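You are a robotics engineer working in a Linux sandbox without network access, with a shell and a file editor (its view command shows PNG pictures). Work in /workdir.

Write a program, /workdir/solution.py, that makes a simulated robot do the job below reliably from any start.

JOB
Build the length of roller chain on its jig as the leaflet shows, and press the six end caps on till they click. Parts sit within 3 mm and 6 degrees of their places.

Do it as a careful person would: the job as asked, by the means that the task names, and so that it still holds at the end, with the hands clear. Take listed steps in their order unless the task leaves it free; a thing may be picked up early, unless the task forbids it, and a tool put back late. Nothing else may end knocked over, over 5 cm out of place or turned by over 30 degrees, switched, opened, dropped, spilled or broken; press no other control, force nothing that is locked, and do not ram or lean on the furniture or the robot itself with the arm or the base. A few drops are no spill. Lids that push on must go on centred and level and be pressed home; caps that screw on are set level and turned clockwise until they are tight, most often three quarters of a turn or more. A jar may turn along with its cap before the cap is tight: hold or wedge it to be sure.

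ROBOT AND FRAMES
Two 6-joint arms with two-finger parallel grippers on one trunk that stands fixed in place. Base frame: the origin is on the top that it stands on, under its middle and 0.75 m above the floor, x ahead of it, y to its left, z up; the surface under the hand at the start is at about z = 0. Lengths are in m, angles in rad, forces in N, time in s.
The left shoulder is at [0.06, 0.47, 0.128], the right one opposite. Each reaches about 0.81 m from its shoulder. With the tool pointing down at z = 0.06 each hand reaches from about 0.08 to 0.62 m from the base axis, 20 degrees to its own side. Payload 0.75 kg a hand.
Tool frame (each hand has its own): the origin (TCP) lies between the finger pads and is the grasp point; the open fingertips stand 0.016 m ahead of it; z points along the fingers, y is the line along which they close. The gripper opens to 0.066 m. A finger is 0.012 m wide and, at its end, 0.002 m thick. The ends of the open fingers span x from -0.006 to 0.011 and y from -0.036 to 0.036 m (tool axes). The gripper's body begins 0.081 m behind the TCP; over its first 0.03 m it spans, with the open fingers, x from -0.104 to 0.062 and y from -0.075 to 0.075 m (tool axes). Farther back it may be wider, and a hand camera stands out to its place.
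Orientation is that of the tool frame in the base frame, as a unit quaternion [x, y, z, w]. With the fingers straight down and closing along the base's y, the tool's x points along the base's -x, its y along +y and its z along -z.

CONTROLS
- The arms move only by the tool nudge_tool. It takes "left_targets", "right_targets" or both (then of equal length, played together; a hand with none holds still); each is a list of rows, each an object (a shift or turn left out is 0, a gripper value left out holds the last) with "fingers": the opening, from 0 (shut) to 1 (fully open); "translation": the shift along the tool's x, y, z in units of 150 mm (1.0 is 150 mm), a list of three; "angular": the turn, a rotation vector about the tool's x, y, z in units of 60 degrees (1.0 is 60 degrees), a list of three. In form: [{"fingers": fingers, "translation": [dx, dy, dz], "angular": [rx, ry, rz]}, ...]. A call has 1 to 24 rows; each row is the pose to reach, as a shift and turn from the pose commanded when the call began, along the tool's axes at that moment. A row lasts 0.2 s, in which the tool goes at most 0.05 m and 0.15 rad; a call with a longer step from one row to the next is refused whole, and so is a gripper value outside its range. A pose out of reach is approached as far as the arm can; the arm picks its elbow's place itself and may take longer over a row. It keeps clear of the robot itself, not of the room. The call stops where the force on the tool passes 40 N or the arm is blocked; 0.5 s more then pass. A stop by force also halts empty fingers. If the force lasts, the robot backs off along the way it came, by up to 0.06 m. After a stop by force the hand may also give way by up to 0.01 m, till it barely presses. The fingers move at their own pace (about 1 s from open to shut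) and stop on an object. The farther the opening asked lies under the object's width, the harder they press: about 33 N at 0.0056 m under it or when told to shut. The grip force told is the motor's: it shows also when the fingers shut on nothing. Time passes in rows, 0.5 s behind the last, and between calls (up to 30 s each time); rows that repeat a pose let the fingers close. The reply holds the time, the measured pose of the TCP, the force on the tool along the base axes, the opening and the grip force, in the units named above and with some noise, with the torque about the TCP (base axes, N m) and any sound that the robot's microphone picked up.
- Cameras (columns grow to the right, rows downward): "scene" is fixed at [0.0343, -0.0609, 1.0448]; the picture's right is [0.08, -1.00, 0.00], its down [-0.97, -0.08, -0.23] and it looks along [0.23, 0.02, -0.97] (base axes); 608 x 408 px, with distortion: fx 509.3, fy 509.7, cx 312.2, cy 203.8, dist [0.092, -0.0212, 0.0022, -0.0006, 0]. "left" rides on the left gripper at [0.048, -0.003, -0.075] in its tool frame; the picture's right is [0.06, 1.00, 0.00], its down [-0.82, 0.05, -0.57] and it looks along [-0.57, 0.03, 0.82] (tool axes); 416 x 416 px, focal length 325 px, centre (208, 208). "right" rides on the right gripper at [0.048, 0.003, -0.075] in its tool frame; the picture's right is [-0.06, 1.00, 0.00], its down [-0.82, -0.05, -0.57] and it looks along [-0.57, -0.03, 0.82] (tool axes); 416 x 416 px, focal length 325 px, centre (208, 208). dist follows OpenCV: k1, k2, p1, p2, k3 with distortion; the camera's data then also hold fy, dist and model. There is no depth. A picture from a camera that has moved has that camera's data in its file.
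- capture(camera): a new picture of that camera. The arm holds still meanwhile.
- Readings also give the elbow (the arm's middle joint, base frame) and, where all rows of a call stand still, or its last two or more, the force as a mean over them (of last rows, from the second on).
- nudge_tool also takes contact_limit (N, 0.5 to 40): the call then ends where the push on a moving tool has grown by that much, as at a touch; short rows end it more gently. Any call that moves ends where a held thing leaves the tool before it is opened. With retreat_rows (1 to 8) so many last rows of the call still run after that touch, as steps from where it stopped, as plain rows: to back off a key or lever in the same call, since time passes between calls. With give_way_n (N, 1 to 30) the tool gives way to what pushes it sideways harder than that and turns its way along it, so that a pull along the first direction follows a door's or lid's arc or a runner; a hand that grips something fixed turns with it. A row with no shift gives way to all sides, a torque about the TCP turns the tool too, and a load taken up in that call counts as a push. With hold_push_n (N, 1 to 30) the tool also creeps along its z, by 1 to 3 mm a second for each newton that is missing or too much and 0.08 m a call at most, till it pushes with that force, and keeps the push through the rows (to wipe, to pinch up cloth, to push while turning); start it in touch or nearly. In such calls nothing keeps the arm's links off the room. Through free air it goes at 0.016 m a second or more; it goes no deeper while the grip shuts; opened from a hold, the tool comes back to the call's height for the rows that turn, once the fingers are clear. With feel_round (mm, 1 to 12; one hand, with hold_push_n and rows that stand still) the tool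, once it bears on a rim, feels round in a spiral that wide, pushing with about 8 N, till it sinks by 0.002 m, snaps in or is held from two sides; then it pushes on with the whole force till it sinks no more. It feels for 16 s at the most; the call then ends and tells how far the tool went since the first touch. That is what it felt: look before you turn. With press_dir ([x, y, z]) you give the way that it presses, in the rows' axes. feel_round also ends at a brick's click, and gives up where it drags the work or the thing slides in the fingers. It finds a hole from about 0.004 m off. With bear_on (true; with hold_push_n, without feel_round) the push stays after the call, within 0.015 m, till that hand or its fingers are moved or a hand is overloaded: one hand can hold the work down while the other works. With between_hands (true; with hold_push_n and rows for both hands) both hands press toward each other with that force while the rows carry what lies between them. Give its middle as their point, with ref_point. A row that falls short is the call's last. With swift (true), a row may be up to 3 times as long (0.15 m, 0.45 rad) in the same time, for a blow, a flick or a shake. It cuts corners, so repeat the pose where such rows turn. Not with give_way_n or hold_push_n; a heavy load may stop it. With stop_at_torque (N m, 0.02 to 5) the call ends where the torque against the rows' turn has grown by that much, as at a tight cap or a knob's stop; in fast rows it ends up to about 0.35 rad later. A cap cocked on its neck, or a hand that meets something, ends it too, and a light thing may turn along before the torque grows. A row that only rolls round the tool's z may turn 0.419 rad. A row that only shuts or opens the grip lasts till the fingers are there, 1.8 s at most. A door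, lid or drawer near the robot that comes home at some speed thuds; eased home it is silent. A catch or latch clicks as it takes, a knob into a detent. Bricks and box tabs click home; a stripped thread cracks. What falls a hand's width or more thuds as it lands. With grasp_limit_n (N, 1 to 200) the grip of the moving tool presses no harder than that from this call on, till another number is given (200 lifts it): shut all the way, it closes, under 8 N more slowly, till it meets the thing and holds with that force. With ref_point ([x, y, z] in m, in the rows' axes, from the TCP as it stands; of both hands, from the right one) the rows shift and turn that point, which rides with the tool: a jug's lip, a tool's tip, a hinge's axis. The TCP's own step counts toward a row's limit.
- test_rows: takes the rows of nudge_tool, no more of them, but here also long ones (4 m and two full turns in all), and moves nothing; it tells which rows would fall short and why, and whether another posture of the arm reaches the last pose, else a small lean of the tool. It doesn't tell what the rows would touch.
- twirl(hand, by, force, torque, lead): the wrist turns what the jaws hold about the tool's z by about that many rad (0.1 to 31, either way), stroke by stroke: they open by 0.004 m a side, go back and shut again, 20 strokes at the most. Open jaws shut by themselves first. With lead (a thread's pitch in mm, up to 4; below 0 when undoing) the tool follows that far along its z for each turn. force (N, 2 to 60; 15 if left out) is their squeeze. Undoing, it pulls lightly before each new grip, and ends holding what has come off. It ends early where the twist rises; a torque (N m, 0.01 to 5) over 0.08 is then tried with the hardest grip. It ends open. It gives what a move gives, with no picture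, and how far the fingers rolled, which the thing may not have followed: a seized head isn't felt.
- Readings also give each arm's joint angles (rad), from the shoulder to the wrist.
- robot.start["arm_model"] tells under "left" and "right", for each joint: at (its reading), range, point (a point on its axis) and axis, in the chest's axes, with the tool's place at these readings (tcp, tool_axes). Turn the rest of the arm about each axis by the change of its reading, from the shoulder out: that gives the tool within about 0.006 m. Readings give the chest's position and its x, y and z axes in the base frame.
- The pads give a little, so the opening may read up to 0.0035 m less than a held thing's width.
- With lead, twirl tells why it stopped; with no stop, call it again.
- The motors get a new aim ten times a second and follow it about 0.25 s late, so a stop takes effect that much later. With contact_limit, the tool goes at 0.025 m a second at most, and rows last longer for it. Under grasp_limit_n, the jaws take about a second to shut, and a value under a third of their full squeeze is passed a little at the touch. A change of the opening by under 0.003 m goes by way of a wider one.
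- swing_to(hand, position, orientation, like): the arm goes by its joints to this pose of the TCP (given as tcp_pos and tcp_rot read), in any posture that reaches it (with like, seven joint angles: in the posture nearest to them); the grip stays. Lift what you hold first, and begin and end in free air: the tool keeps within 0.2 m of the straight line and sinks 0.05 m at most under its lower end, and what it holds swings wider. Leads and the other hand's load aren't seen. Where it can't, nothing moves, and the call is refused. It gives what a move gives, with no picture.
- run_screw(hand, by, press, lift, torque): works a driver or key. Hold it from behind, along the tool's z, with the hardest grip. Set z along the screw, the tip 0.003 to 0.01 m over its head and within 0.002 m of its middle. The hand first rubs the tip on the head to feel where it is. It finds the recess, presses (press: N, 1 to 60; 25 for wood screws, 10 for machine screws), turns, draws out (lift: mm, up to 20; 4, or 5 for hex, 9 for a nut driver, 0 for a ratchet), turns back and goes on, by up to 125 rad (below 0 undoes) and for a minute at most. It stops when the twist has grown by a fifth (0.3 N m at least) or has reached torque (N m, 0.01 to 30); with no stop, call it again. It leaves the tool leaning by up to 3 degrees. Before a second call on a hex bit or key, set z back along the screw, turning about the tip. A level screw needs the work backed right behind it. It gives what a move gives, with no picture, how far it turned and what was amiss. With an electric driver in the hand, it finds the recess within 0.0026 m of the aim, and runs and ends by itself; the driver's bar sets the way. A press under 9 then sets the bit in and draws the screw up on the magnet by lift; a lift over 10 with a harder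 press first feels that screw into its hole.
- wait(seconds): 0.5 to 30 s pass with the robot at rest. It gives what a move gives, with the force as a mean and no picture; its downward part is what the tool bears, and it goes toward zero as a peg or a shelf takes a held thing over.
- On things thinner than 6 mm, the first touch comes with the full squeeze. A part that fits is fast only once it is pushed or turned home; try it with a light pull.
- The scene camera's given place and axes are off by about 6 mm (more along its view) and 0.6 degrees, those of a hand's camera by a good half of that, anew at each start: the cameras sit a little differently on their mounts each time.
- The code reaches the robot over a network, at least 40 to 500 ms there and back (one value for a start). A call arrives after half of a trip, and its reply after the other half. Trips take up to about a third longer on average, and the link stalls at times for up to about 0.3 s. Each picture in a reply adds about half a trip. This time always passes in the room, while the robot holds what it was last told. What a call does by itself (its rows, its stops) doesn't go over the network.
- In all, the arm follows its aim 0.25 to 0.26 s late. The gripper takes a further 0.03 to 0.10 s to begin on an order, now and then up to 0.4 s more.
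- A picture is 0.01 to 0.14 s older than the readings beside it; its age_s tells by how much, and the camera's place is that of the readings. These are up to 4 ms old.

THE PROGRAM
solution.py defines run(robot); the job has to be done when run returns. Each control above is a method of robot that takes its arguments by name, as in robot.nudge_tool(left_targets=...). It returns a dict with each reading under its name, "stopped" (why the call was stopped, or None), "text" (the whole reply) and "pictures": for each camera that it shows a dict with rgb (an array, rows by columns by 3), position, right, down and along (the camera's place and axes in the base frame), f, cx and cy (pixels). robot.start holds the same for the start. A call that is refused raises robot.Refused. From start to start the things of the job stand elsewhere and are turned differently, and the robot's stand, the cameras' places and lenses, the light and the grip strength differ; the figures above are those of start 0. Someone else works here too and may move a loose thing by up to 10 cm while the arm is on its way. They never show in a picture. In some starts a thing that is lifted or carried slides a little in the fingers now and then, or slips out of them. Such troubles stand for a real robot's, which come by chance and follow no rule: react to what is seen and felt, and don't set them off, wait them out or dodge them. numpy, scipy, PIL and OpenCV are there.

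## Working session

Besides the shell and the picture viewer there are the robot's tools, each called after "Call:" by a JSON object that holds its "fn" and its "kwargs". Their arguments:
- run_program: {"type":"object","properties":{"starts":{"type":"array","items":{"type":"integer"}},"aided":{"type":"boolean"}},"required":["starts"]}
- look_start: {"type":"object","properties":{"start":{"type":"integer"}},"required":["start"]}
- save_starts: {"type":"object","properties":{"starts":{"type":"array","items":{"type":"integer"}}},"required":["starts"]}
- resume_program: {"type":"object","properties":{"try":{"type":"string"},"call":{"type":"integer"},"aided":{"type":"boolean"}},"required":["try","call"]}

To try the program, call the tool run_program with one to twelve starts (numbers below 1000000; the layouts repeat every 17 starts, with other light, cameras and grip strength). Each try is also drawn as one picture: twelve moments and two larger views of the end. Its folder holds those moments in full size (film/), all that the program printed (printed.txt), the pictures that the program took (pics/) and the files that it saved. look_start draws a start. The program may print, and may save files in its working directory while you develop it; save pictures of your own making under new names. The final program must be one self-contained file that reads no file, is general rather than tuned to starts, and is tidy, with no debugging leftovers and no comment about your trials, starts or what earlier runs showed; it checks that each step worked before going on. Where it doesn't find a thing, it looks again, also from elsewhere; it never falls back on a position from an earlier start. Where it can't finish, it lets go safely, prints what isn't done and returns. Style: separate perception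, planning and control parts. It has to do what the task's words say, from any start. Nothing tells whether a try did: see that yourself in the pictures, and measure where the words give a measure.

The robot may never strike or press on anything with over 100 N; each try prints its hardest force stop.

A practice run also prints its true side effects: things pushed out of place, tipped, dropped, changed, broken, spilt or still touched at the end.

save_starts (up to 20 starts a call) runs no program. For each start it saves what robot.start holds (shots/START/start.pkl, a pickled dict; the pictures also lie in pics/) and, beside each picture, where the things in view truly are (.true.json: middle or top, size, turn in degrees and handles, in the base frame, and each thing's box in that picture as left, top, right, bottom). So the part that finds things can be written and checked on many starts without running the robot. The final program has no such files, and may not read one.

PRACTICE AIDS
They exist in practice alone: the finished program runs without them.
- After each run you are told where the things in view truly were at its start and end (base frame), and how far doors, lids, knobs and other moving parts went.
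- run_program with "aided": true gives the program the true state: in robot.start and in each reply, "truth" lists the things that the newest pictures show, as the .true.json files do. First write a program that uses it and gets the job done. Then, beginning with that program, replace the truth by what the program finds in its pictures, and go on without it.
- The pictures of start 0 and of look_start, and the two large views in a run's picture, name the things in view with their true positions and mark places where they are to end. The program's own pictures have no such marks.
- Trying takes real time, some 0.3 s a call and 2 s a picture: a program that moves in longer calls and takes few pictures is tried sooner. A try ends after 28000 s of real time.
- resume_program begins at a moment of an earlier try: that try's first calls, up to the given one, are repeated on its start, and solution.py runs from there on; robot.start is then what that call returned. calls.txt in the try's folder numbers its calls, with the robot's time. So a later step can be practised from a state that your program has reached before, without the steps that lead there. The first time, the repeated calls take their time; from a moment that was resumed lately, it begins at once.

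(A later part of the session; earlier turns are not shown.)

```bash
cd /workdir; cat src/a_geometry.py src/b_shape.py src/c_models.py
```

```text
"""Builds a length of roller chain on its jig: pin links, inner links, outer plates, rollers, end caps."""
import itertools

import cv2
import numpy as np
from scipy.spatial.transform import Rotation

MM = 0.001
DEG = np.pi / 180
UP = np.array([0.0, 0.0, 1.0])
CHANCE = np.random.default_rng(0)


# ======================================================================================================
# Geometry. A pose is a 4 x 4 matrix, a twist is six numbers: a shift, then a rotation vector.
# ======================================================================================================

def rot_x(a):
    c, s = np.cos(a), np.sin(a)
    return np.array([[1.0, 0, 0], [0, c, -s], [0, s, c]])


def rot_y(a):
    c, s = np.cos(a), np.sin(a)
    return np.array([[c, 0, s], [0, 1.0, 0], [-s, 0, c]])


def rot_z(a):
    c, s = np.cos(a), np.sin(a)
    return np.array([[c, -s, 0], [s, c, 0], [0, 0, 1.0]])


def rotation(vector):
    return cv2.Rodrigues(np.array(vector, float))[0]


def pose(position=(0, 0, 0), turn=None):
    T = np.eye(4)
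    T[:3, 3] = position
    if turn is not None:
        T[:3, :3] = turn
    return T


def inverse(T):
    return pose(-T[:3, :3].T @ T[:3, 3], T[:3, :3].T)


def carry(T, points):
    return np.asarray(points) @ T[:3, :3].T + T[:3, 3]


def shifted(T, shift):
    return pose(T[:3, 3] + shift, T[:3, :3])


def from_twist(twist):
    return pose(twist[:3], rotation(twist[3:]))


def to_twist(T):
    return np.r_[T[:3, 3], Rotation.from_matrix(T[:3, :3]).as_rotvec()]


def adjoint(T):
    """The matrix that takes a twist given in the frame T to the frame that T stands in."""
    R, (x, y, z) = T[:3, :3], T[:3, 3]
    return np.block([[R, np.array([[0, -z, y], [z, 0, -x], [-y, x, 0]]) @ R], [np.zeros((3, 3)), R]])


def between(A, B, share):
    """The pose that lies this share of the way from A to B."""
    return A @ from_twist(share * to_twist(inverse(A) @ B))


def norm(v):
    return np.linalg.norm(v, axis=-1)


def unit(v):
    v = np.asarray(v, float)
    return v / np.maximum(norm(v), 1e-12)[..., None]


def circle(angles):
    return np.stack([np.cos(angles), np.sin(angles), 0 * angles], -1)


def steps(half, step):
    """Evenly spaced numbers about zero."""
    return np.arange(-round(half / step), round(half / step) + 1) * step


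def grid(*axes):
    return np.array(list(itertools.product(*axes)), float)


def angle_between(a, b):
    return float(np.arccos(np.clip(unit(a) @ unit(b), -1, 1)))


def heading(T):
    return float(np.arctan2(T[1, 0], T[0, 0]))


def frame_along(y, z):
    """The rotation whose y is the given one, with its z as near to the given one as can be."""
    x = unit(np.cross(y, z))
    return np.column_stack([x, y, np.cross(x, y)])


# ======================================================================================================
# Models of the things. They are drawn up in millimetres, with z up from their feet and x along their length.
# ======================================================================================================

class Shape:
    """A rigid thing made of upright cylinders and boxes, with the edges that a picture shows of it."""

    def __init__(self, name):
        self.name = name
        self.cylinders = np.zeros((0, 5))       # x, y, radius, bottom, top
        self.boxes = np.zeros((0, 6))           # x, y, half length, half width, bottom, top
        self.rods = np.zeros((0, 6))            # where outlines are sampled: x, y, radius, z, slope, weight
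        self.rims = np.zeros((0, 16))           # point, tangent, both faces' normals, hole, dark hole, weights

    def add_rim(self, points, tangents, face, other_face, weights, hole=False, dark=False):
        """Edges between two faces. The weights hold where one of the faces is in sight, and where both are."""
        columns = np.broadcast_arrays(points * MM, tangents, face, other_face)
        self.rims = np.vstack([self.rims, np.hstack([*columns, np.tile([hole, dark, *weights], (len(points), 1))])])

    def add_line(self, a, b, face, other_face, count, weights):
        a, b = np.array(a, float), np.array(b, float)
        self.add_rim(a + (np.arange(count)[:, None] + 0.5) / count * (b - a), unit(b - a), face, other_face, weights)

    def add_arc(self, x, y, z, radius, up, count, weights, start=0.0, sweep=2 * np.pi):
        out = circle(start + sweep * (np.arange(count) + 0.5) / count)
        self.add_rim([x, y, z] + radius * out, np.cross(UP, out), up * UP, out, weights)

    def add_hole(self, x, y, z, radius, up, count, dark=True):
        """The mouth of a dark hole, or of one that is seen through."""
        out = circle(2 * np.pi * (np.arange(count) + 0.5) / count)
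        self.add_rim([x, y, z] + radius * out, np.cross(UP, out), up * UP, up * UP if dark else -out,
                     (1, float(dark)), True, dark)

    def add_rod(self, x, y, radius, bottom, top, count, top_radius=None, weight=1.0):
        """A cylinder or cone, of which the outline is seen."""
        top_radius = radius if top_radius is None else top_radius
        share = (np.arange(count) + 0.5) / count
        sizes = np.broadcast_arrays(x, y, radius + share * (top_radius - radius), bottom + share * (top - bottom))
        rest = np.tile([(top_radius - radius) / (top - bottom), weight], (count, 1))
        self.rods = np.vstack([self.rods, np.hstack([np.column_stack(sizes) * MM, rest])])
        self.cylinders = np.vstack([self.cylinders, np.array([x, y, min(radius, top_radius), bottom, top]) * MM])

    def add_block(self, x, y, length, width, bottom, top, spacing=None, weight=1.0):
        """A box; with a spacing, the edges of its top are sampled."""
        self.boxes = np.vstack([self.boxes, np.array([x, y, length / 2, width / 2, bottom, top]) * MM])
        corners = np.array([[1, -1, 0], [1, 1, 0], [-1, 1, 0], [-1, -1, 0]]) * [length / 2, width / 2, 0] + [x, y, top]
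        for a, b in zip(corners, np.roll(corners, -1, 0)) if spacing else ():
            self.add_line(a, b, UP, unit(np.cross(b - a, UP)), max(round(norm(b - a) / spacing), 1), (weight, weight))

    def add_link_plate(self, radius, bottom, top, bottom_weights, top_weights):
        self.add_block(0, 0, 2 * PIN_X, 2 * radius, bottom, top)
        for side in (1, -1):
            self.add_rod(side * PIN_X, 0, radius, bottom, top, 0)
            for z, up, weights in ((bottom, -1, bottom_weights), (top, 1, top_weights)):
                self.add_arc(side * PIN_X, 0, z, radius, up, 12, weights, -side * np.pi / 2, np.pi)
                self.add_line([-PIN_X, side * radius, z], [PIN_X, side * radius, z], up * UP,
                              np.array([0.0, side, 0]), 10, weights)

    def finish(self):
        """Works out the bounds, points all over each box and cylinder, and balls that fill the cylinders."""
        x, y, radius, bottom, top = self.cylinders.T
        boxes = np.vstack([self.boxes, np.column_stack([x, y, radius, radius, bottom, top])])
        self.low = np.r_[(boxes[:, :2] - boxes[:, 2:4]).min(0), boxes[:, 4].min()]
        self.high = np.r_[(boxes[:, :2] + boxes[:, 2:4]).max(0), boxes[:, 5].max()]
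        self.middle, self.radius = (self.low + self.high) / 2, norm(self.high - self.low) / 2
        self.round = not len(self.boxes)
        self.corners = np.array(list(itertools.product(*zip(self.low, self.high))))
        self.solids = [grid(*(np.linspace(low, high, 2 + int((high - low) / 0.04)) for low, high in
                              ((x - a, x + a), (y - b, y + b), (bottom, top)))) for x, y, a, b, bottom, top in self.boxes]
        self.solids += [np.vstack([[x, y, z] + radius * circle(np.arange(12) * np.pi / 6)
                                   for z in np.linspace(bottom, top, 2 + int((top - bottom) / 0.04))])
                        for x, y, radius, bottom, top in self.cylinders]
        self.balls = np.array([(x, y, z, radius) for x, y, radius, bottom, top in self.cylinders
                               for z in np.linspace(bottom, top, 1 + int((top - bottom) / 0.012))]).reshape(-1, 4)
        return self

    def edges(self, eye):
        """The edges seen from this place: points, tangents, which of them ring a dark hole, and weights."""
        rims = self.rims
        sight = unit(eye - rims[:, :3])
        faces = sum((sight * rims[:, i:i + 3]).sum(1) > 0.02 for i in (6, 9))
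        weights = np.choose(faces, [0, rims[:, 14], rims[:, 15]])
        parts = [np.column_stack([rims[:, :6], rims[:, 12:14], weights])[weights > 0]]
        x, y, radius, z, slope, weight = self.rods.T
        cosine = (radius + slope * (eye[2] - z)) / np.maximum(np.hypot(eye[0] - x, eye[1] - y), 1e-9)
        for side in (1, -1):
            out = circle(np.arctan2(eye[1] - y, eye[0] - x) + side * np.arccos(np.clip(cosine, -1, 1)))
            rows = np.column_stack([np.column_stack([x, y, z]) + radius[:, None] * out, slope[:, None] * out + UP,
                                    0 * z, 0 * z, weight])
            parts.append(rows[np.abs(cosine) < 0.9])
        rows = np.vstack(parts)
        mouths = rows[:, :3] + rows[:, 6:7] * np.sign(eye[2] - rows[:, 2:3]) * UP * 2.2 * MM
        rows = rows[~self.hides(mouths, eye, -0.1 * MM)]
        return rows[:, :3], rows[:, 3:6], rows[:, 7] > 0, rows[:, 8]

    def hides(self, points, eye, margin):
        """Which points the thing, grown by the margin, hides from the eye."""
        ray = eye - points
        ray = np.where(np.abs(ray) < 1e-9, 1e-9, ray)[:, None, :]
        points = points[:, None, :]
        hidden = np.zeros(len(points), bool)
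        if len(self.cylinders):
            x, y, radius, bottom, top = self.cylinders.T
            t0, t1 = (bottom - margin - points[..., 2]) / ray[..., 2], (top + margin - points[..., 2]) / ray[..., 2]
            first, last = np.maximum(np.minimum(t0, t1), 0), np.minimum(np.maximum(t0, t1), 1)
            dx, dy = points[..., 0] - x, points[..., 1] - y
            t = np.clip(-(dx * ray[..., 0] + dy * ray[..., 1]) / (ray[..., :2] ** 2).sum(-1), first, last)
            hidden |= ((first < last) & (np.hypot(dx + t * ray[..., 0], dy + t * ray[..., 1]) < radius + margin)).any(1)
        if len(self.boxes):
            x, y, a, b, bottom, top = self.boxes.T
            t0 = (np.column_stack([x - a, y - b, bottom]) - margin - points) / ray
            t1 = (np.column_stack([x + a, y + b, top]) + margin - points) / ray
            first, last = np.maximum(np.minimum(t0, t1).max(-1), 0), np.minimum(np.maximum(t0, t1).min(-1), 1)
            hidden |= (first < last).any(1)
        return hidden

    def distance(self, points):
        """How far each point is from the thing; below zero inside it."""
        px, py, pz = points.T[:, :, None]
        x, y, radius, bottom, top = self.cylinders.T
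        round_gaps = np.stack([np.hypot(px - x, py - y) - radius, np.maximum(bottom - pz, pz - top)], -1)
        x, y, a, b, bottom, top = self.boxes.T
        box_gaps = np.stack([np.abs(px - x) - a, np.abs(py - y) - b, np.maximum(bottom - pz, pz - top)], -1)
        return np.hstack([norm(np.maximum(g, 0)) + np.minimum(g.max(-1), 0) for g in (round_gaps, box_gaps)]).min(1)


PIN_X = 31.75 / 2


def pin_link_shape(foot=3.8, plate=7.8, pb=8.9, pt=11.1, collar=3.95, ct=25.0, pin=2.7, tip=1.6, top=145.0):
    shape = Shape('pin link')
    shape.add_link_plate(plate, pb, pt, (1, 0), (1, 0))
    for x in (PIN_X, -PIN_X):
        shape.add_rod(x, 0, foot, 0, pb, 2, weight=0.5)
        shape.add_arc(x, 0, 0, foot, -1, 6, (0.5, 0))
        shape.add_rod(x, 0, collar, pt, ct, 3, weight=0.5)
        shape.add_rod(x, 0, pin, ct, top - 2, 16, weight=0.7)
        shape.add_rod(x, 0, pin, top - 2, top, 0, tip)
        shape.add_arc(x, 0, top, tip, 1, 8, (0.7, 0))
        shape.add_arc(x, 0, ct, collar, 1, 8, (0, 0.3))
    return shape.finish()


def inner_link_shape(plate=7.85, thick=2.7, top=14.0, bush=7.2, hole=4.4, sink=0.2):
    shape = Shape('inner link')
    shape.add_link_plate(plate, 0, thick, (0.7, 0.7), (0.4, 0.2))
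    shape.add_link_plate(plate, top - thick, top, (0.4, 0.2), (1, 0.7))
    for x in (PIN_X, -PIN_X):
        shape.add_rod(x, 0, bush, thick, top - thick, 3)
        shape.add_hole(x, 0, top - sink, hole, 1, 10)
        shape.add_hole(x, 0, sink, hole, -1, 10)
    return shape.finish()


def outer_plate_shape(plate=7.85, top=2.2, hole=3.05, sink=0.5):
    shape = Shape('outer plate')
    shape.add_link_plate(plate, 0, top, (1, 0), (1, 0))
    for x in (PIN_X, -PIN_X):
        shape.add_hole(x, 0, top - sink, hole, 1, 10, dark=False)
        shape.add_hole(x, 0, sink, hole, -1, 10, dark=False)
    return shape.finish()


def roller_shape(radius=10.27, top=108.0, hole=4.45, rim=0.3):
    shape = Shape('roller')
    shape.add_rod(0, 0, radius, 0, top, 24)
    for z, up in ((0, -1), (top, 1)):
        shape.add_arc(0, 0, z - up * rim, radius, up, 24, (1, 0.5))
        shape.add_hole(0, 0, z, hole, up, 12)
    return shape.finish()


def end_cap_shape(radius=7.9, shoulder=12.0, top=13.7, flat=6.5, hole=3.0):
    shape = Shape('end cap')
    shape.add_rod(0, 0, radius, 0, shoulder, 5)
    shape.add_rod(0, 0, radius, shoulder, top, 0, flat)
    shape.add_arc(0, 0, 0, radius, -1, 24, (1, 0.5))
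    shape.add_arc(0, 0, shoulder, radius, 1, 20, (0.6, 0.3))
    shape.add_arc(0, 0, top, flat, 1, 20, (0.8, 0.8))
    shape.add_hole(0, 0, 0, hole, -1, 10)
    return shape.finish()


def jig_shape(length=230.0, width=60.3, top=20.0, hole=4.1, sink=1.0):
    shape = Shape('jig')
    shape.add_block(0, 0, length, width, 0, top, 6)
    shape.add_block(0, 0, 266, 30, 0, 9)
    for i in range(6):
        shape.add_hole((2 * i - 5) * PIN_X, 0, top - sink, hole, 1, 12)
    return shape.finish()


def plate_tray_shape(length=230.0, width=180.0, top=16.0, hy=55.0, ry=-55.0, rl=205.0, rw=9.0, rt=24.0):
    shape = Shape('plate tray')
    shape.add_block(0, 0, length, width, 0, top, 8)
    shape.add_block(0, ry, rl, rw, top, rt, 12, 0.3)
    for x in (-70, 0, 70):
        for side in (1, -1):
            shape.add_hole(x + side * PIN_X, hy, top - 1, 4.1, 1, 8)
    return shape.finish()


def roller_tray_shape(length=210.0, width=210.0, top=16.0):
    shape = Shape('roller tray')
    shape.add_block(0, 0, length, width, 0, top, 8)
    return shape.finish()


def leaflet_shape(width=420.0, height=297.0):
    """The board, upright and facing -y, with the room that its stand takes behind it."""
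    shape = Shape('leaflet')
    shape.add_block(0, 86, width, 170, 0, height)
    corners = np.array([[-1, 0, 1], [-1, 0, 0], [1, 0, 0], [1, 0, 1]]) * [width / 2, 0, height]
    front = np.array([0.0, -1.0, 0.0])
    for a, b in zip(corners, corners[1:]):
        shape.add_line(a, b, front, front, 16, (1, 1))
    return shape.finish()


def shaft_shape(radius, *places):
    """A stretch from the middle of a long part."""
    shape = Shape('shaft')
    for x in places:
        shape.add_rod(x, 0, radius, 8, 62, 7)
    return shape.finish()


def block_shape(name, length, width, height):
    shape = Shape(name)
    shape.add_block(0, 0, length, width, 0, height)
    return shape.finish()


def post_shape(name, *levels):
    """Upright cylinders on one axis, each given by its radius and its height."""
    shape = Shape(name)
    for radius, height in levels:
        shape.add_rod(0, 0, radius, 0, height, 0)
    return shape.finish()


PIN_LINK, INNER_LINK, OUTER_PLATE = pin_link_shape(), inner_link_shape(), outer_plate_shape()
ROLLER, END_CAP = roller_shape(), end_cap_shape()
JIG, PLATE_TRAY, ROLLER_TRAY, LEAFLET = jig_shape(), plate_tray_shape(), roller_tray_shape(), leaflet_shape()
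SHAFTS = {PIN_LINK: shaft_shape(2.7, PIN_X, -PIN_X), ROLLER: shaft_shape(10.27, 0)}
POLE = post_shape('pole', (66, 28), (48, 75), (22, 1000))


class Thing:
    """A shape at a pose."""

    def __init__(self, shape, T):
        self.shape, self.pose = shape, T
        self.share = self.evidence = 0.0        # how well pictures bore it out when it was fitted

    @property
    def middle(self):
        return carry(self.pose, self.shape.middle)

    def solids(self):
        return [carry(self.pose, points) for points in self.shape.solids]

    def distance(self, points):
        return self.shape.distance(carry(inverse(self.pose), points))

    def hides(self, points, eye, margin):
        ray = eye - points
        along = np.clip(((self.middle - points) * ray).sum(1) / (ray * ray).sum(1), 0, 1)
        hidden = norm(points + along[:, None] * ray - self.middle) < self.shape.radius + max(margin, 0)
        if hidden.any():
            to_own = inverse(self.pose)
            hidden[hidden] = self.shape.hides(carry(to_own, points[hidden]), carry(to_own, eye), margin)
        return hidden


BODY = [Thing(POLE, pose())] + [Thing(post_shape('arm base', (106, 8), (70, 130)), pose([0.06, y, 0])) for y in (0.47, -0.47)]


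def gaps(points, radii, things, enough=0.03):
    """How much room each ball has to the table and to the things; exact only up to what is enough."""
    flat, radii = points.reshape(-1, 3), np.broadcast_to(radii, points.shape[:-1]).ravel()
    room = np.minimum(flat[:, 2] - radii, enough)
    low, high = flat.min(0) - radii.max() - enough, flat.max(0) + radii.max() + enough
    for thing in things:
        corners = carry(thing.pose, thing.shape.corners)
        own_low, own_high = corners.min(0), corners.max(0)
        if np.all(own_low < high) and np.all(own_high > low):
            near = np.flatnonzero(np.maximum(own_low - flat, flat - own_high).max(1) < radii + enough)
            if len(near):
                room[near] = np.minimum(room[near], thing.distance(flat[near]) - radii[near])
    return room.reshape(points.shape[:-1])
```

```bash
cd /workdir; cat src/d_kinematics.py src/e_vision.py src/f_calibration.py
```

```text
# ======================================================================================================
# Kinematics
# ======================================================================================================

SIDES = ('left', 'right')
UPPER_ARM = np.array([0.0595, 0.0, 0.3])
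FOREARM, HAND_LENGTH, WRIST_REACH = 0.3, 0.2, 0.592
JOINT_LOW = np.array([-2.9, -1.72, 0.1, -2.8, 0.2, -2.9])
JOINT_HIGH = np.array([2.9, 1.17, 3.02, 2.8, 2.12, 2.9])
FULL_OPENING = 0.066


class Kinematics:
    """One arm's joints, and how its true hand and camera stand off from what the motors read."""

    # Spread of the errors: camera mount (6), joint zeros (6), the arm's stand (6).
    SPREAD = np.r_[3 * MM, 3 * MM, 6 * MM, [0.005] * 3, 0.015, 0.02, 0.02, 0.05, 0.05, 0.05, [3 * MM] * 3, [0.008] * 3]

    def __init__(self, side):
        self.side = side
        self.sign = 1.0 if side == 'right' else -1.0
        self.shoulder = np.array([0.06, -0.47 * self.sign, 0.128])
        self.errors = np.zeros(18)
        self.given_mount = np.eye(4)

    def chain(self, q):
        """The tool's pose, and a point on each joint's axis with that axis."""
        R1 = rot_z(self.sign * q[0])
        elbow = self.shoulder + R1 @ rot_y(q[1]) @ UPPER_ARM
        R3 = R1 @ rot_y(q[1] + q[2])
        wrist = elbow + FOREARM * R3[:, 2]
        R5 = R3 @ rot_z(self.sign * q[3]) @ rot_y(q[4])
        tool = pose(wrist + HAND_LENGTH * R5[:, 2], R5 @ rot_z(self.sign * q[5]))
        points = np.array([self.shoulder, self.shoulder, elbow, wrist, wrist, wrist])
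        axes = np.array([self.sign * UP, R1[:, 1], R1[:, 1], self.sign * R3[:, 2], R5[:, 1], self.sign * R5[:, 2]])
        return tool, points, axes

    def read_pose(self, q):
        return self.chain(q)[0]

    def jacobian(self, q):
        tool, points, axes = self.chain(q)
        return np.vstack([np.cross(axes, tool[:3, 3] - points).T, axes.T])

    def stand(self):
        return pose(self.shoulder) @ from_twist(self.errors[12:]) @ pose(-self.shoulder)

    def tool(self, q):
        return self.stand() @ self.read_pose(q + self.errors[6:12])

    def mount(self):
        return self.given_mount @ from_twist(self.errors[:6])

    def camera(self, q):
        return self.tool(q) @ self.mount()

    def camera_by_errors(self, q):
        """How the camera moves, as a twist in its own frame, with each of the errors."""
        _, points, axes = self.chain(q + self.errors[6:12])
        to_camera = adjoint(inverse(self.camera(q)) @ self.stand())
        return np.hstack([np.eye(6), to_camera @ np.vstack([np.cross(points, axes).T, axes.T]),
                          to_camera @ adjoint(pose(self.shoulder))])

    def refine(self, q, position, turn, turn_noise):
        """Joint angles that agree with the coarse angle readings and with the finer readings of the pose."""
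        read = self.read_pose(q)
        miss = np.r_[position - read[:3, 3], Rotation.from_matrix(turn @ read[:3, :3].T).as_rotvec()]
        weights = np.r_[[1 / (0.12 * MM)] * 3, [1 / turn_noise] * 3]
        A = np.vstack([self.jacobian(q) * weights[:, None], np.eye(6) / 0.001])
        return q + np.linalg.lstsq(A, np.r_[miss * weights, np.zeros(6)], rcond=None)[0]

    def solve(self, T, checked=True):
        """The joint readings that bring the true tool to this pose, or None if it is out of reach."""
        T = inverse(self.stand()) @ T
        wrist = T[:3, 3] - HAND_LENGTH * T[:3, 2] - self.shoulder
        upper, distance = norm(UPPER_ARM), norm(wrist)
        if checked and not (0.13 < distance < WRIST_REACH and np.hypot(wrist[0], wrist[1]) > 0.03):
            return None
        crank = np.arctan2(UPPER_ARM[0], UPPER_ARM[2])
        bend = np.arccos(np.clip((distance ** 2 - upper ** 2 - FOREARM ** 2) / (2 * upper * FOREARM), -1, 1))
        waist = np.arctan2(wrist[1], wrist[0])
        lift = np.arctan2(np.hypot(wrist[0], wrist[1]), wrist[2]) - crank \
            - np.arctan2(FOREARM * np.sin(bend), upper + FOREARM * np.cos(bend))
        M = (rot_z(waist) @ rot_y(lift + bend + crank)).T @ T[:3, :3]
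        q = np.array([self.sign * waist, lift, bend + crank, self.sign * np.arctan2(M[1, 2], M[0, 2]),
                      np.arccos(np.clip(M[2, 2], -1, 1)), self.sign * np.arctan2(M[2, 1], -M[2, 0])])
        q -= self.errors[6:12]
        return q if not checked or (np.all(q > JOINT_LOW) and np.all(q < JOINT_HIGH)) else None


def hand_turn(azimuth, lean):
    """The fingers point down and lean towards the azimuth; the camera is behind them and looks that way."""
    return rot_z(azimuth) @ rot_y(np.pi - lean)


# ======================================================================================================
# Perception: pictures, and fitting the models to their edges
# ======================================================================================================

COLOUR_MIX = np.array([[1 / 3, 1 / 3, 1 / 3], [0.9, 0, -0.9], [-0.5, 1, -0.5]], np.float32)
FINGER_OUTLINE = np.array([[7.6, 0, 16.6], [-2, 0, 16.6], [7.9, 1.8, 16], [-19, 4.7, -30], [-31, 8, -62],
                           [16.2, 19.7, -25], [22, 33, -55], [-30, 70, -62], [20, 70, -62]]) * MM


def doubled(vectors):
    """Plane vectors with their angles doubled, so that opposite ones count alike."""
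    x, y = vectors[..., 0], vectors[..., 1]
    return np.stack([x * x - y * y, 2 * x * y], -1)


def edge_field(rgb):
    """A picture's edges: their doubled normals, which near a length of one at clear edges."""
    mixed = cv2.GaussianBlur(rgb.astype(np.float32) @ COLOUR_MIX.T, (0, 0), 0.6)
    slopes = np.stack([cv2.Sobel(mixed, -1, dx, 1 - dx, scale=1 / 8) for dx in (1, 0)], -1)
    return doubled(slopes).sum(2) / ((slopes ** 2).sum((2, 3))[..., None] + 4.0 ** 2)


def camera_pose(picture):
    axes = np.column_stack([picture['right'], picture['down'], picture['along']])
    return pose(picture['position'], Rotation.from_matrix(axes).as_matrix())


class View:
    """A hand camera's picture, with the joint angles that it was taken at."""

    def __init__(self, picture, kinematics, q, opening):
        self.kin, self.q, self.opening = kinematics, q, opening
        self.focal, self.centre = picture['f'], np.array([picture['cx'], picture['cy']]) - 0.5
        self.rgb = cv2.GaussianBlur(np.ascontiguousarray(picture['rgb'], np.uint8), (0, 0), 0.6)
        self.reset()

    def reset(self):
        """Places the camera and marks what the fingers leave free, by what is known of the arm by now."""
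        self.place(np.zeros(6))
        self.fields = {}
        self.free = np.zeros(self.rgb.shape[:2], np.uint8)
        self.free[2:-2, 2:-2] = 1
        for side in (1, -1):
            corners = self.project(carry(self.tool, (FINGER_OUTLINE + [0, self.opening / 2, 0]) * [1, side, 1]))
            cv2.fillConvexPoly(self.free, cv2.convexHull(np.round(corners).astype(np.int32)), 0)
        self.free = cv2.erode(self.free, np.ones((5, 5), np.uint8))

    def place(self, nudge):
        """Puts the camera where the arm holds it, but for a small twist."""
        self.nudge = nudge
        self.pose = self.kin.camera(self.q) @ from_twist(nudge)
        self.tool = self.pose @ inverse(self.kin.mount())
        self.eye = self.pose[:3, 3]

    def project(self, points):
        local = (points - self.eye) @ self.pose[:3, :3]
        return np.where(local[..., 2:] > 0.005, local[..., :2] / np.maximum(local[..., 2:], 0.005) * self.focal, 1e4) \
            + self.centre

    def pick(self, image, pixels):
        """The image's values at the nearest pixels."""
        last = np.array(image.shape[1::-1]) - 1
        pixels = np.clip(pixels + 0.5, 0, last).astype(int)
        return image[pixels[..., 1], pixels[..., 0]]

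    def colours(self, pixels):
        flat = pixels.reshape(len(pixels), -1, 2).astype(np.float32)
        return cv2.remap(self.rgb, flat, None, cv2.INTER_LINEAR, borderMode=cv2.BORDER_REPLICATE) \
            .reshape(pixels.shape[:-1] + (3,)).astype(np.float32)

    def shows(self, points, scenery=(), margin=0.0):
        seen = self.pick(self.free, self.project(points)) > 0
        for thing in scenery:
            if seen.any():
                seen[seen] = ~thing.hides(points[seen], self.eye, margin)
        return seen

    def edges(self, thing, scenery=()):
        """The thing's edges that are in sight: points (in its frame), their normals in the picture, which of them
        ring a dark hole (the normal points out of it), and weights."""
        points, tangents, dark, weights = thing.shape.edges(carry(inverse(thing.pose), self.eye))
        seen = self.shows(carry(thing.pose, points), [other for other in scenery if other is not thing], -0.15 * MM)
        points, tangents = points[seen], tangents[seen]
        at, along, out = self.project(carry(thing.pose, points + 0.1 * MM * np.array(
            [0 * tangents, tangents, np.cross(tangents, UP)])))
        normals = unit(along - at)[:, ::-1] * [1, -1]
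        normals *= np.where(((out - at) * normals).sum(1) < 0, -1, 1)[:, None]
        return points, normals, dark[seen], weights[seen]

    def match(self, pixels, normals, dark, reach):
        """How far along each normal the picture has an edge, and how clear that is."""
        offsets = np.arange(-np.ceil(2 * reach) - 2, np.ceil(2 * reach) + 3) / 2
        sideways = np.array([-0.8, 0, 0.8])[:, None] * (normals[:, ::-1] * [1, -1])[:, None, None]
        profile = self.colours(pixels[:, None, None] + offsets[:, None, None] * normals[:, None, None] + sideways)
        steps = (profile[:, 2:] - profile[:, :-2]).mean(2) @ COLOUR_MIX.T
        strength = np.where(dark[:, None], np.maximum(steps[..., 0], 0), norm(steps))
        before, here, after, offsets = strength[:, :-2], strength[:, 1:-1], strength[:, 2:], offsets[2:-2]
        merit = (here >= before) * (here > after) * np.sqrt(here) * np.exp(-(offsets / reach) ** 2)
        best = np.arange(len(merit)), merit.argmax(1)
        a, b, c = before[best], here[best], after[best]
        fine = np.clip(0.25 * (a - c) / np.minimum(a - 2 * b + c, -1e-6), -0.25, 0.25)
        return offsets[best[1]] + fine, (merit[best] > 0) * np.clip((b - 3) / 7, 0, 1)

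    def field(self, blur):
        if blur not in self.fields:
            field = edge_field(self.rgb) * self.free[..., None]
            self.fields[blur] = (127 * cv2.GaussianBlur(field, (0, 0), blur)).astype(np.int8)
        return self.fields[blur]

    def cover(self, solids, grow):
        """The pixels covered by the convex solids, each given by points; grown or shrunk by so many pixels."""
        mask = np.zeros_like(self.free)
        for points in solids:
            pixels = self.project(points[(points - self.eye) @ self.pose[:3, 2] > 0.01])
            if len(pixels) > 2:
                cv2.fillConvexPoly(mask, cv2.convexHull(np.round(pixels).astype(np.int32)), 1)
        return (cv2.dilate if grow > 0 else cv2.erode)(mask, np.ones((2 * abs(grow) + 1,) * 2, np.uint8)) > 0

    def oddness(self, fixtures, others):
        """How unlike the table or the fixture's top each pixel is; infinite where known things cover it."""
        free = (self.free > 0) & ~self.cover([solid for thing in others for solid in thing.solids()], 3)
        surfaces = [free & ~self.cover([solid for thing in fixtures for solid in thing.solids()], 3)]
        for thing in fixtures:
            body = thing.solids()[0]
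            surfaces.append(free & self.cover([body[body[:, 2] > body[:, 2].max() - MM]], -2))
        odd = np.full(self.free.shape, np.inf, np.float32)
        for mask in surfaces:
            if mask.sum() > 1500:
                filled = np.where(mask[..., None], self.rgb, np.median(self.rgb[mask][::7], 0).astype(np.uint8))
                around = cv2.resize(cv2.medianBlur(filled[::4, ::4], 21), mask.shape[::-1])
                unlike = np.log((filled + np.float32(12)) / (around + np.float32(12))) @ COLOUR_MIX.T
                odd[mask] = cv2.blur(np.minimum(norm(unlike * np.float32([1, 2.5, 2.5])), 0.8), (5, 5))[mask]
        return odd

    def agreement(self, pixels, normals, blur):
        """How well the picture has edges with these normals at these pixels, from -1 to 1."""
        found, wanted = self.pick(self.field(blur), pixels), doubled(normals)
        return (found[..., 0] * wanted[:, 0] + found[..., 1] * wanted[:, 1]) / 127


class Chart:
    """A grid over a part of the table, onto which pictures are laid. Its columns go along x, its rows along y."""

    def __init__(self, low, high, step):
        self.step = step
        x, y = np.meshgrid(np.arange(low[0], high[0], step), np.arange(low[1], high[1], step))
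        self.places = np.dstack([x, y, 0 * x])

    def outlines(self, views, height, blur):
        """The edges that the views show in the level at this height, as their mean over the views."""
        total, count = 0.0, 0.0
        for view in views:
            pixels = view.project(self.places + height * UP)
            seen = cv2.erode(view.pick(view.free, pixels), np.ones((3, 3), np.uint8)).astype(np.float32)[..., None]
            total, count = total + edge_field(view.colours(pixels)) * seen, count + seen
        return cv2.GaussianBlur(total / np.maximum(count, 1), (0, 0), blur / self.step)

    def best_outline(self, field, shape, yaws, scales=(1.0,)):
        """The score, pose and scale with which the shape, seen from above, best fits the field of edges."""
        points, tangents, _, weights = shape.edges(10 * UP)
        best = (-np.inf, None, None)
        for yaw, scale in itertools.product(yaws, scales):
            cells = np.round(scale * (points @ rot_z(yaw).T)[:, :2] / self.step).astype(int)
            corner = cells.min(0)
            template = np.zeros((*(np.ptp(cells, axis=0)[::-1] + 1), 2), np.float32)
            np.add.at(template, tuple((cells - corner).T[::-1]),
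                      -doubled(tangents @ rot_z(yaw).T) * weights[:, None] / weights.sum())
            _, score, _, (column, row) = cv2.minMaxLoc(cv2.matchTemplate(field, template, cv2.TM_CCORR))
            if score > best[0]:
                best = score, pose(self.places[row, column] - np.r_[corner, 0] * self.step, rot_z(yaw)), scale
        return best


class Guess:
    """A thing that is thought to lie where it is now, but for a twist about a frame with a given spread."""

    def __init__(self, thing, spread, frame=None):
        self.thing, self.spread = thing, np.array(spread, float)
        self.frame = pose(thing.middle) if frame is None else frame
        self.local = inverse(self.frame) @ thing.pose
        self.twist = np.zeros(6)

    def place(self, twist):
        self.twist = twist
        self.thing.pose = self.frame @ from_twist(twist) @ self.local

    def slopes(self, points, gradients):
        """Takes gradients by the points' places to gradients by the twist."""
        axes, pivot = self.frame[:3, :3], carry(self.frame, self.twist[:3])
        return np.hstack([gradients @ axes, np.cross(points - pivot, gradients) @ axes])


STEADY = np.array([0.25 * MM, 0.25 * MM, 0.5 * MM, 0.0008, 0.0008, 0.0008])


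def fit(views, guesses, reaches, scenery=(), wobble=None, arms=()):
    """Moves the guessed things till their edges lie on the pictures' edges, which are sought within each of the
    reaches (in pixels) in turn. With a wobble, each camera may move by so much too; with arms, their errors are
    fitted as well."""
    spreads = [guess.spread for guess in guesses] + [kin.SPREAD for kin in arms] \
        + ([] if wobble is None else [wobble] * len(views))
    slots = np.split(np.arange(sum(map(len, spreads))), np.cumsum([len(s) for s in spreads])[:-1])
    spread = np.concatenate(spreads)
    arm_slots, view_slots = dict(zip(arms, slots[len(guesses):])), slots[len(guesses) + len(arms):]
    for reach in reaches:
        sightings = []
        for (v, view), (g, guess) in itertools.product(enumerate(views), enumerate(guesses)):
            points, normals, dark, weights = view.edges(guess.thing, scenery)
            if len(points) > 3:
                pixels = view.project(carry(guess.thing.pose, points))
                offsets, clear = view.match(pixels, normals, dark, reach)
                sightings.append((v, g, points, normals, (pixels * normals).sum(1) + offsets, weights * clear))
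        for scale in (0.6 * reach, 0.4 * reach, 0.3 * reach):
            state = np.concatenate([guess.twist for guess in guesses] + [kin.errors for kin in arms]
                                   + [view.nudge for view in views if wobble is not None])
            H, b = np.zeros((len(state), len(state))), np.zeros(len(state))
            for v, g, points, normals, found, weights in sightings:
                view, points = views[v], carry(guesses[g].thing.pose, points)
                local = (points - view.eye) @ view.pose[:3, :3]
                misses = found - (view.project(points) * normals).sum(1)
                by_local = np.column_stack([normals, -(normals * local[:, :2]).sum(1) / local[:, 2]]) \
                    * view.focal / local[:, 2:]
                by_camera = np.hstack([-by_local, np.cross(by_local, local)])
                columns = [(slots[g], guesses[g].slopes(points, by_local @ view.pose[:3, :3].T))]
                if view.kin in arm_slots:
                    columns.append((arm_slots[view.kin], by_camera @ view.kin.camera_by_errors(view.q)))
                if wobble is not None:
                    columns.append((view_slots[v], by_camera))
                where, J = np.concatenate([c[0] for c in columns]), np.hstack([c[1] for c in columns])
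                weighted = J.T * weights / (1 + (misses / scale) ** 2) ** 2 / max(scale, 0.6) ** 2
                H[np.ix_(where, where)] += weighted @ J
                b[where] += weighted @ misses
            state = state + spread * np.linalg.solve(H * np.outer(spread, spread) + np.eye(len(state)),
                                                     b * spread - state / np.maximum(spread, 1e-12))
            for guess, slot in zip(guesses, slots):
                guess.place(state[slot])
            for kin, slot in arm_slots.items():
                kin.errors = state[slot]
            for v, view in enumerate(views):
                view.place(view.nudge if wobble is None else state[view_slots[v]])


def support(views, thing, scenery=()):
    """The share of the thing's edges in sight that the pictures bear out, and how much of them is in sight."""
    total = count = 0.0
    for view in views:
        points, normals, dark, weights = view.edges(thing, scenery)
        total += weights @ view.agreement(view.project(carry(thing.pose, points)), normals, 0.5)
        count += weights.sum()
    return total / max(count, 1.0), count


def search(views, shape, poses, shifts, blur, scenery=()):
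    """Tries each pose with each shift. Returns for each pose its best score and the thing so shifted, best first."""
    found = []
    for T in poses:
        thing, totals, count = Thing(shape, T), np.zeros(len(shifts)), 5.0
        for view in views:
            points, normals, _, weights = view.edges(thing, scenery)
            pixels = view.project(carry(T, points) + shifts[:, None])
            totals += view.agreement(pixels, normals, blur) @ weights
            count += weights.sum()
        thing.pose, thing.evidence = shifted(T, shifts[totals.argmax()]), totals.max() - 0.2 * count
        found.append((totals.max() / count, thing))
    return sorted(found, key=lambda entry: -entry[0])


# ======================================================================================================
# Perception: the jig, and the arms' errors as the pictures of it show them
# ======================================================================================================

ACROSS = -np.pi / 2         # the jig and the trays lie roughly across the table
ON_TABLE = np.array([0.02, 0.02, 0, 0, 0, 0.1])


def sight_jig(view):
    """The jig's pose in the camera's frame, or None if the picture doesn't show it well."""
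    chart = Chart(np.maximum(view.eye[:2] - 0.4, (0.03, -0.45)), np.minimum(view.eye[:2] + 0.4, (0.5, 0.45)), 2 * MM)
    if min(chart.places.shape[:2]) * chart.step < 0.3:
        return None
    score, T, scale = chart.best_outline(chart.outlines([view], JIG.high[2], 2 * MM), JIG,
                                         ACROSS + steps(30, 3) * DEG, 1 + steps(0.12, 0.04))
    if score < 0.15:
        return None
    jig = Thing(JIG, shifted(T, (T[:3, 3] + JIG.high[2] * UP - view.eye) * (1 / scale - 1)))
    fit([view], [Guess(jig, [0.02] * 3 + [0.08] * 3)], (8, 6, 4, 3, 2))
    share, amount = support([view], jig)
    return inverse(view.pose) @ jig.pose if share > 0.7 and amount > 0.6 * len(JIG.rims) else None


def rough_calibration(sightings, arms):
    """Fits the arms' errors so that the sightings, pairs of a view and what sight_jig gave, agree on one jig."""
    for kin in arms:
        kin.errors = np.zeros(18)
    seen = np.array([view.kin.camera(view.q) @ local for view, local in sightings])
    place = np.r_[np.median(seen[:, :2, 3], 0), np.median([heading(T) for T in seen])]
    spread = np.concatenate([kin.SPREAD for kin in arms] + [[1.0, 1.0, 1.0]])
    noise = np.array([1 * MM, 1 * MM, 2 * MM, 0.02, 0.008, 0.004])
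    for slack in (30, 15, 8, 5, 3, 2, 2, 2):
        jig = pose([*place[:2], 0], rot_z(place[2]))
        rows, misses = [np.diag(1 / spread)], [-np.concatenate([kin.errors for kin in arms] + [[0, 0, 0]]) / spread]
        for view, local in sightings:
            miss = to_twist(inverse(view.kin.camera(view.q) @ local) @ jig) / noise
            J = np.zeros((6, len(spread)))
            J[:, 18 * arms.index(view.kin):][:, :18] = adjoint(inverse(local)) @ view.kin.camera_by_errors(view.q)
            J[:2, -3:-1], J[5, -1] = -jig[:2, :2].T, -1
            weight = 1 / (1 + (norm(miss) / slack / 2) ** 2)
            rows.append(J / noise[:, None] * weight)
            misses.append(miss * weight)
        change = np.linalg.lstsq(np.vstack(rows), np.concatenate(misses), rcond=None)[0]
        place = place + change[-3:]
        for i, kin in enumerate(arms):
            kin.errors = kin.errors + change[18 * i:18 * i + 18]
    return Thing(JIG, pose([*place[:2], 0], rot_z(place[2])))


def fine_calibration(views, landmarks, arms, scenery=()):
    """Fits the arms' errors and the landmarks' places to the edges in all views."""
    for reaches in ((5, 3), (2, 1.5, 1.5)):
        for view in views:
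            view.reset()
        fit(views, [Guess(thing, ON_TABLE) for thing in landmarks], reaches, scenery, STEADY, arms)
    for view in views:
        view.reset()
```

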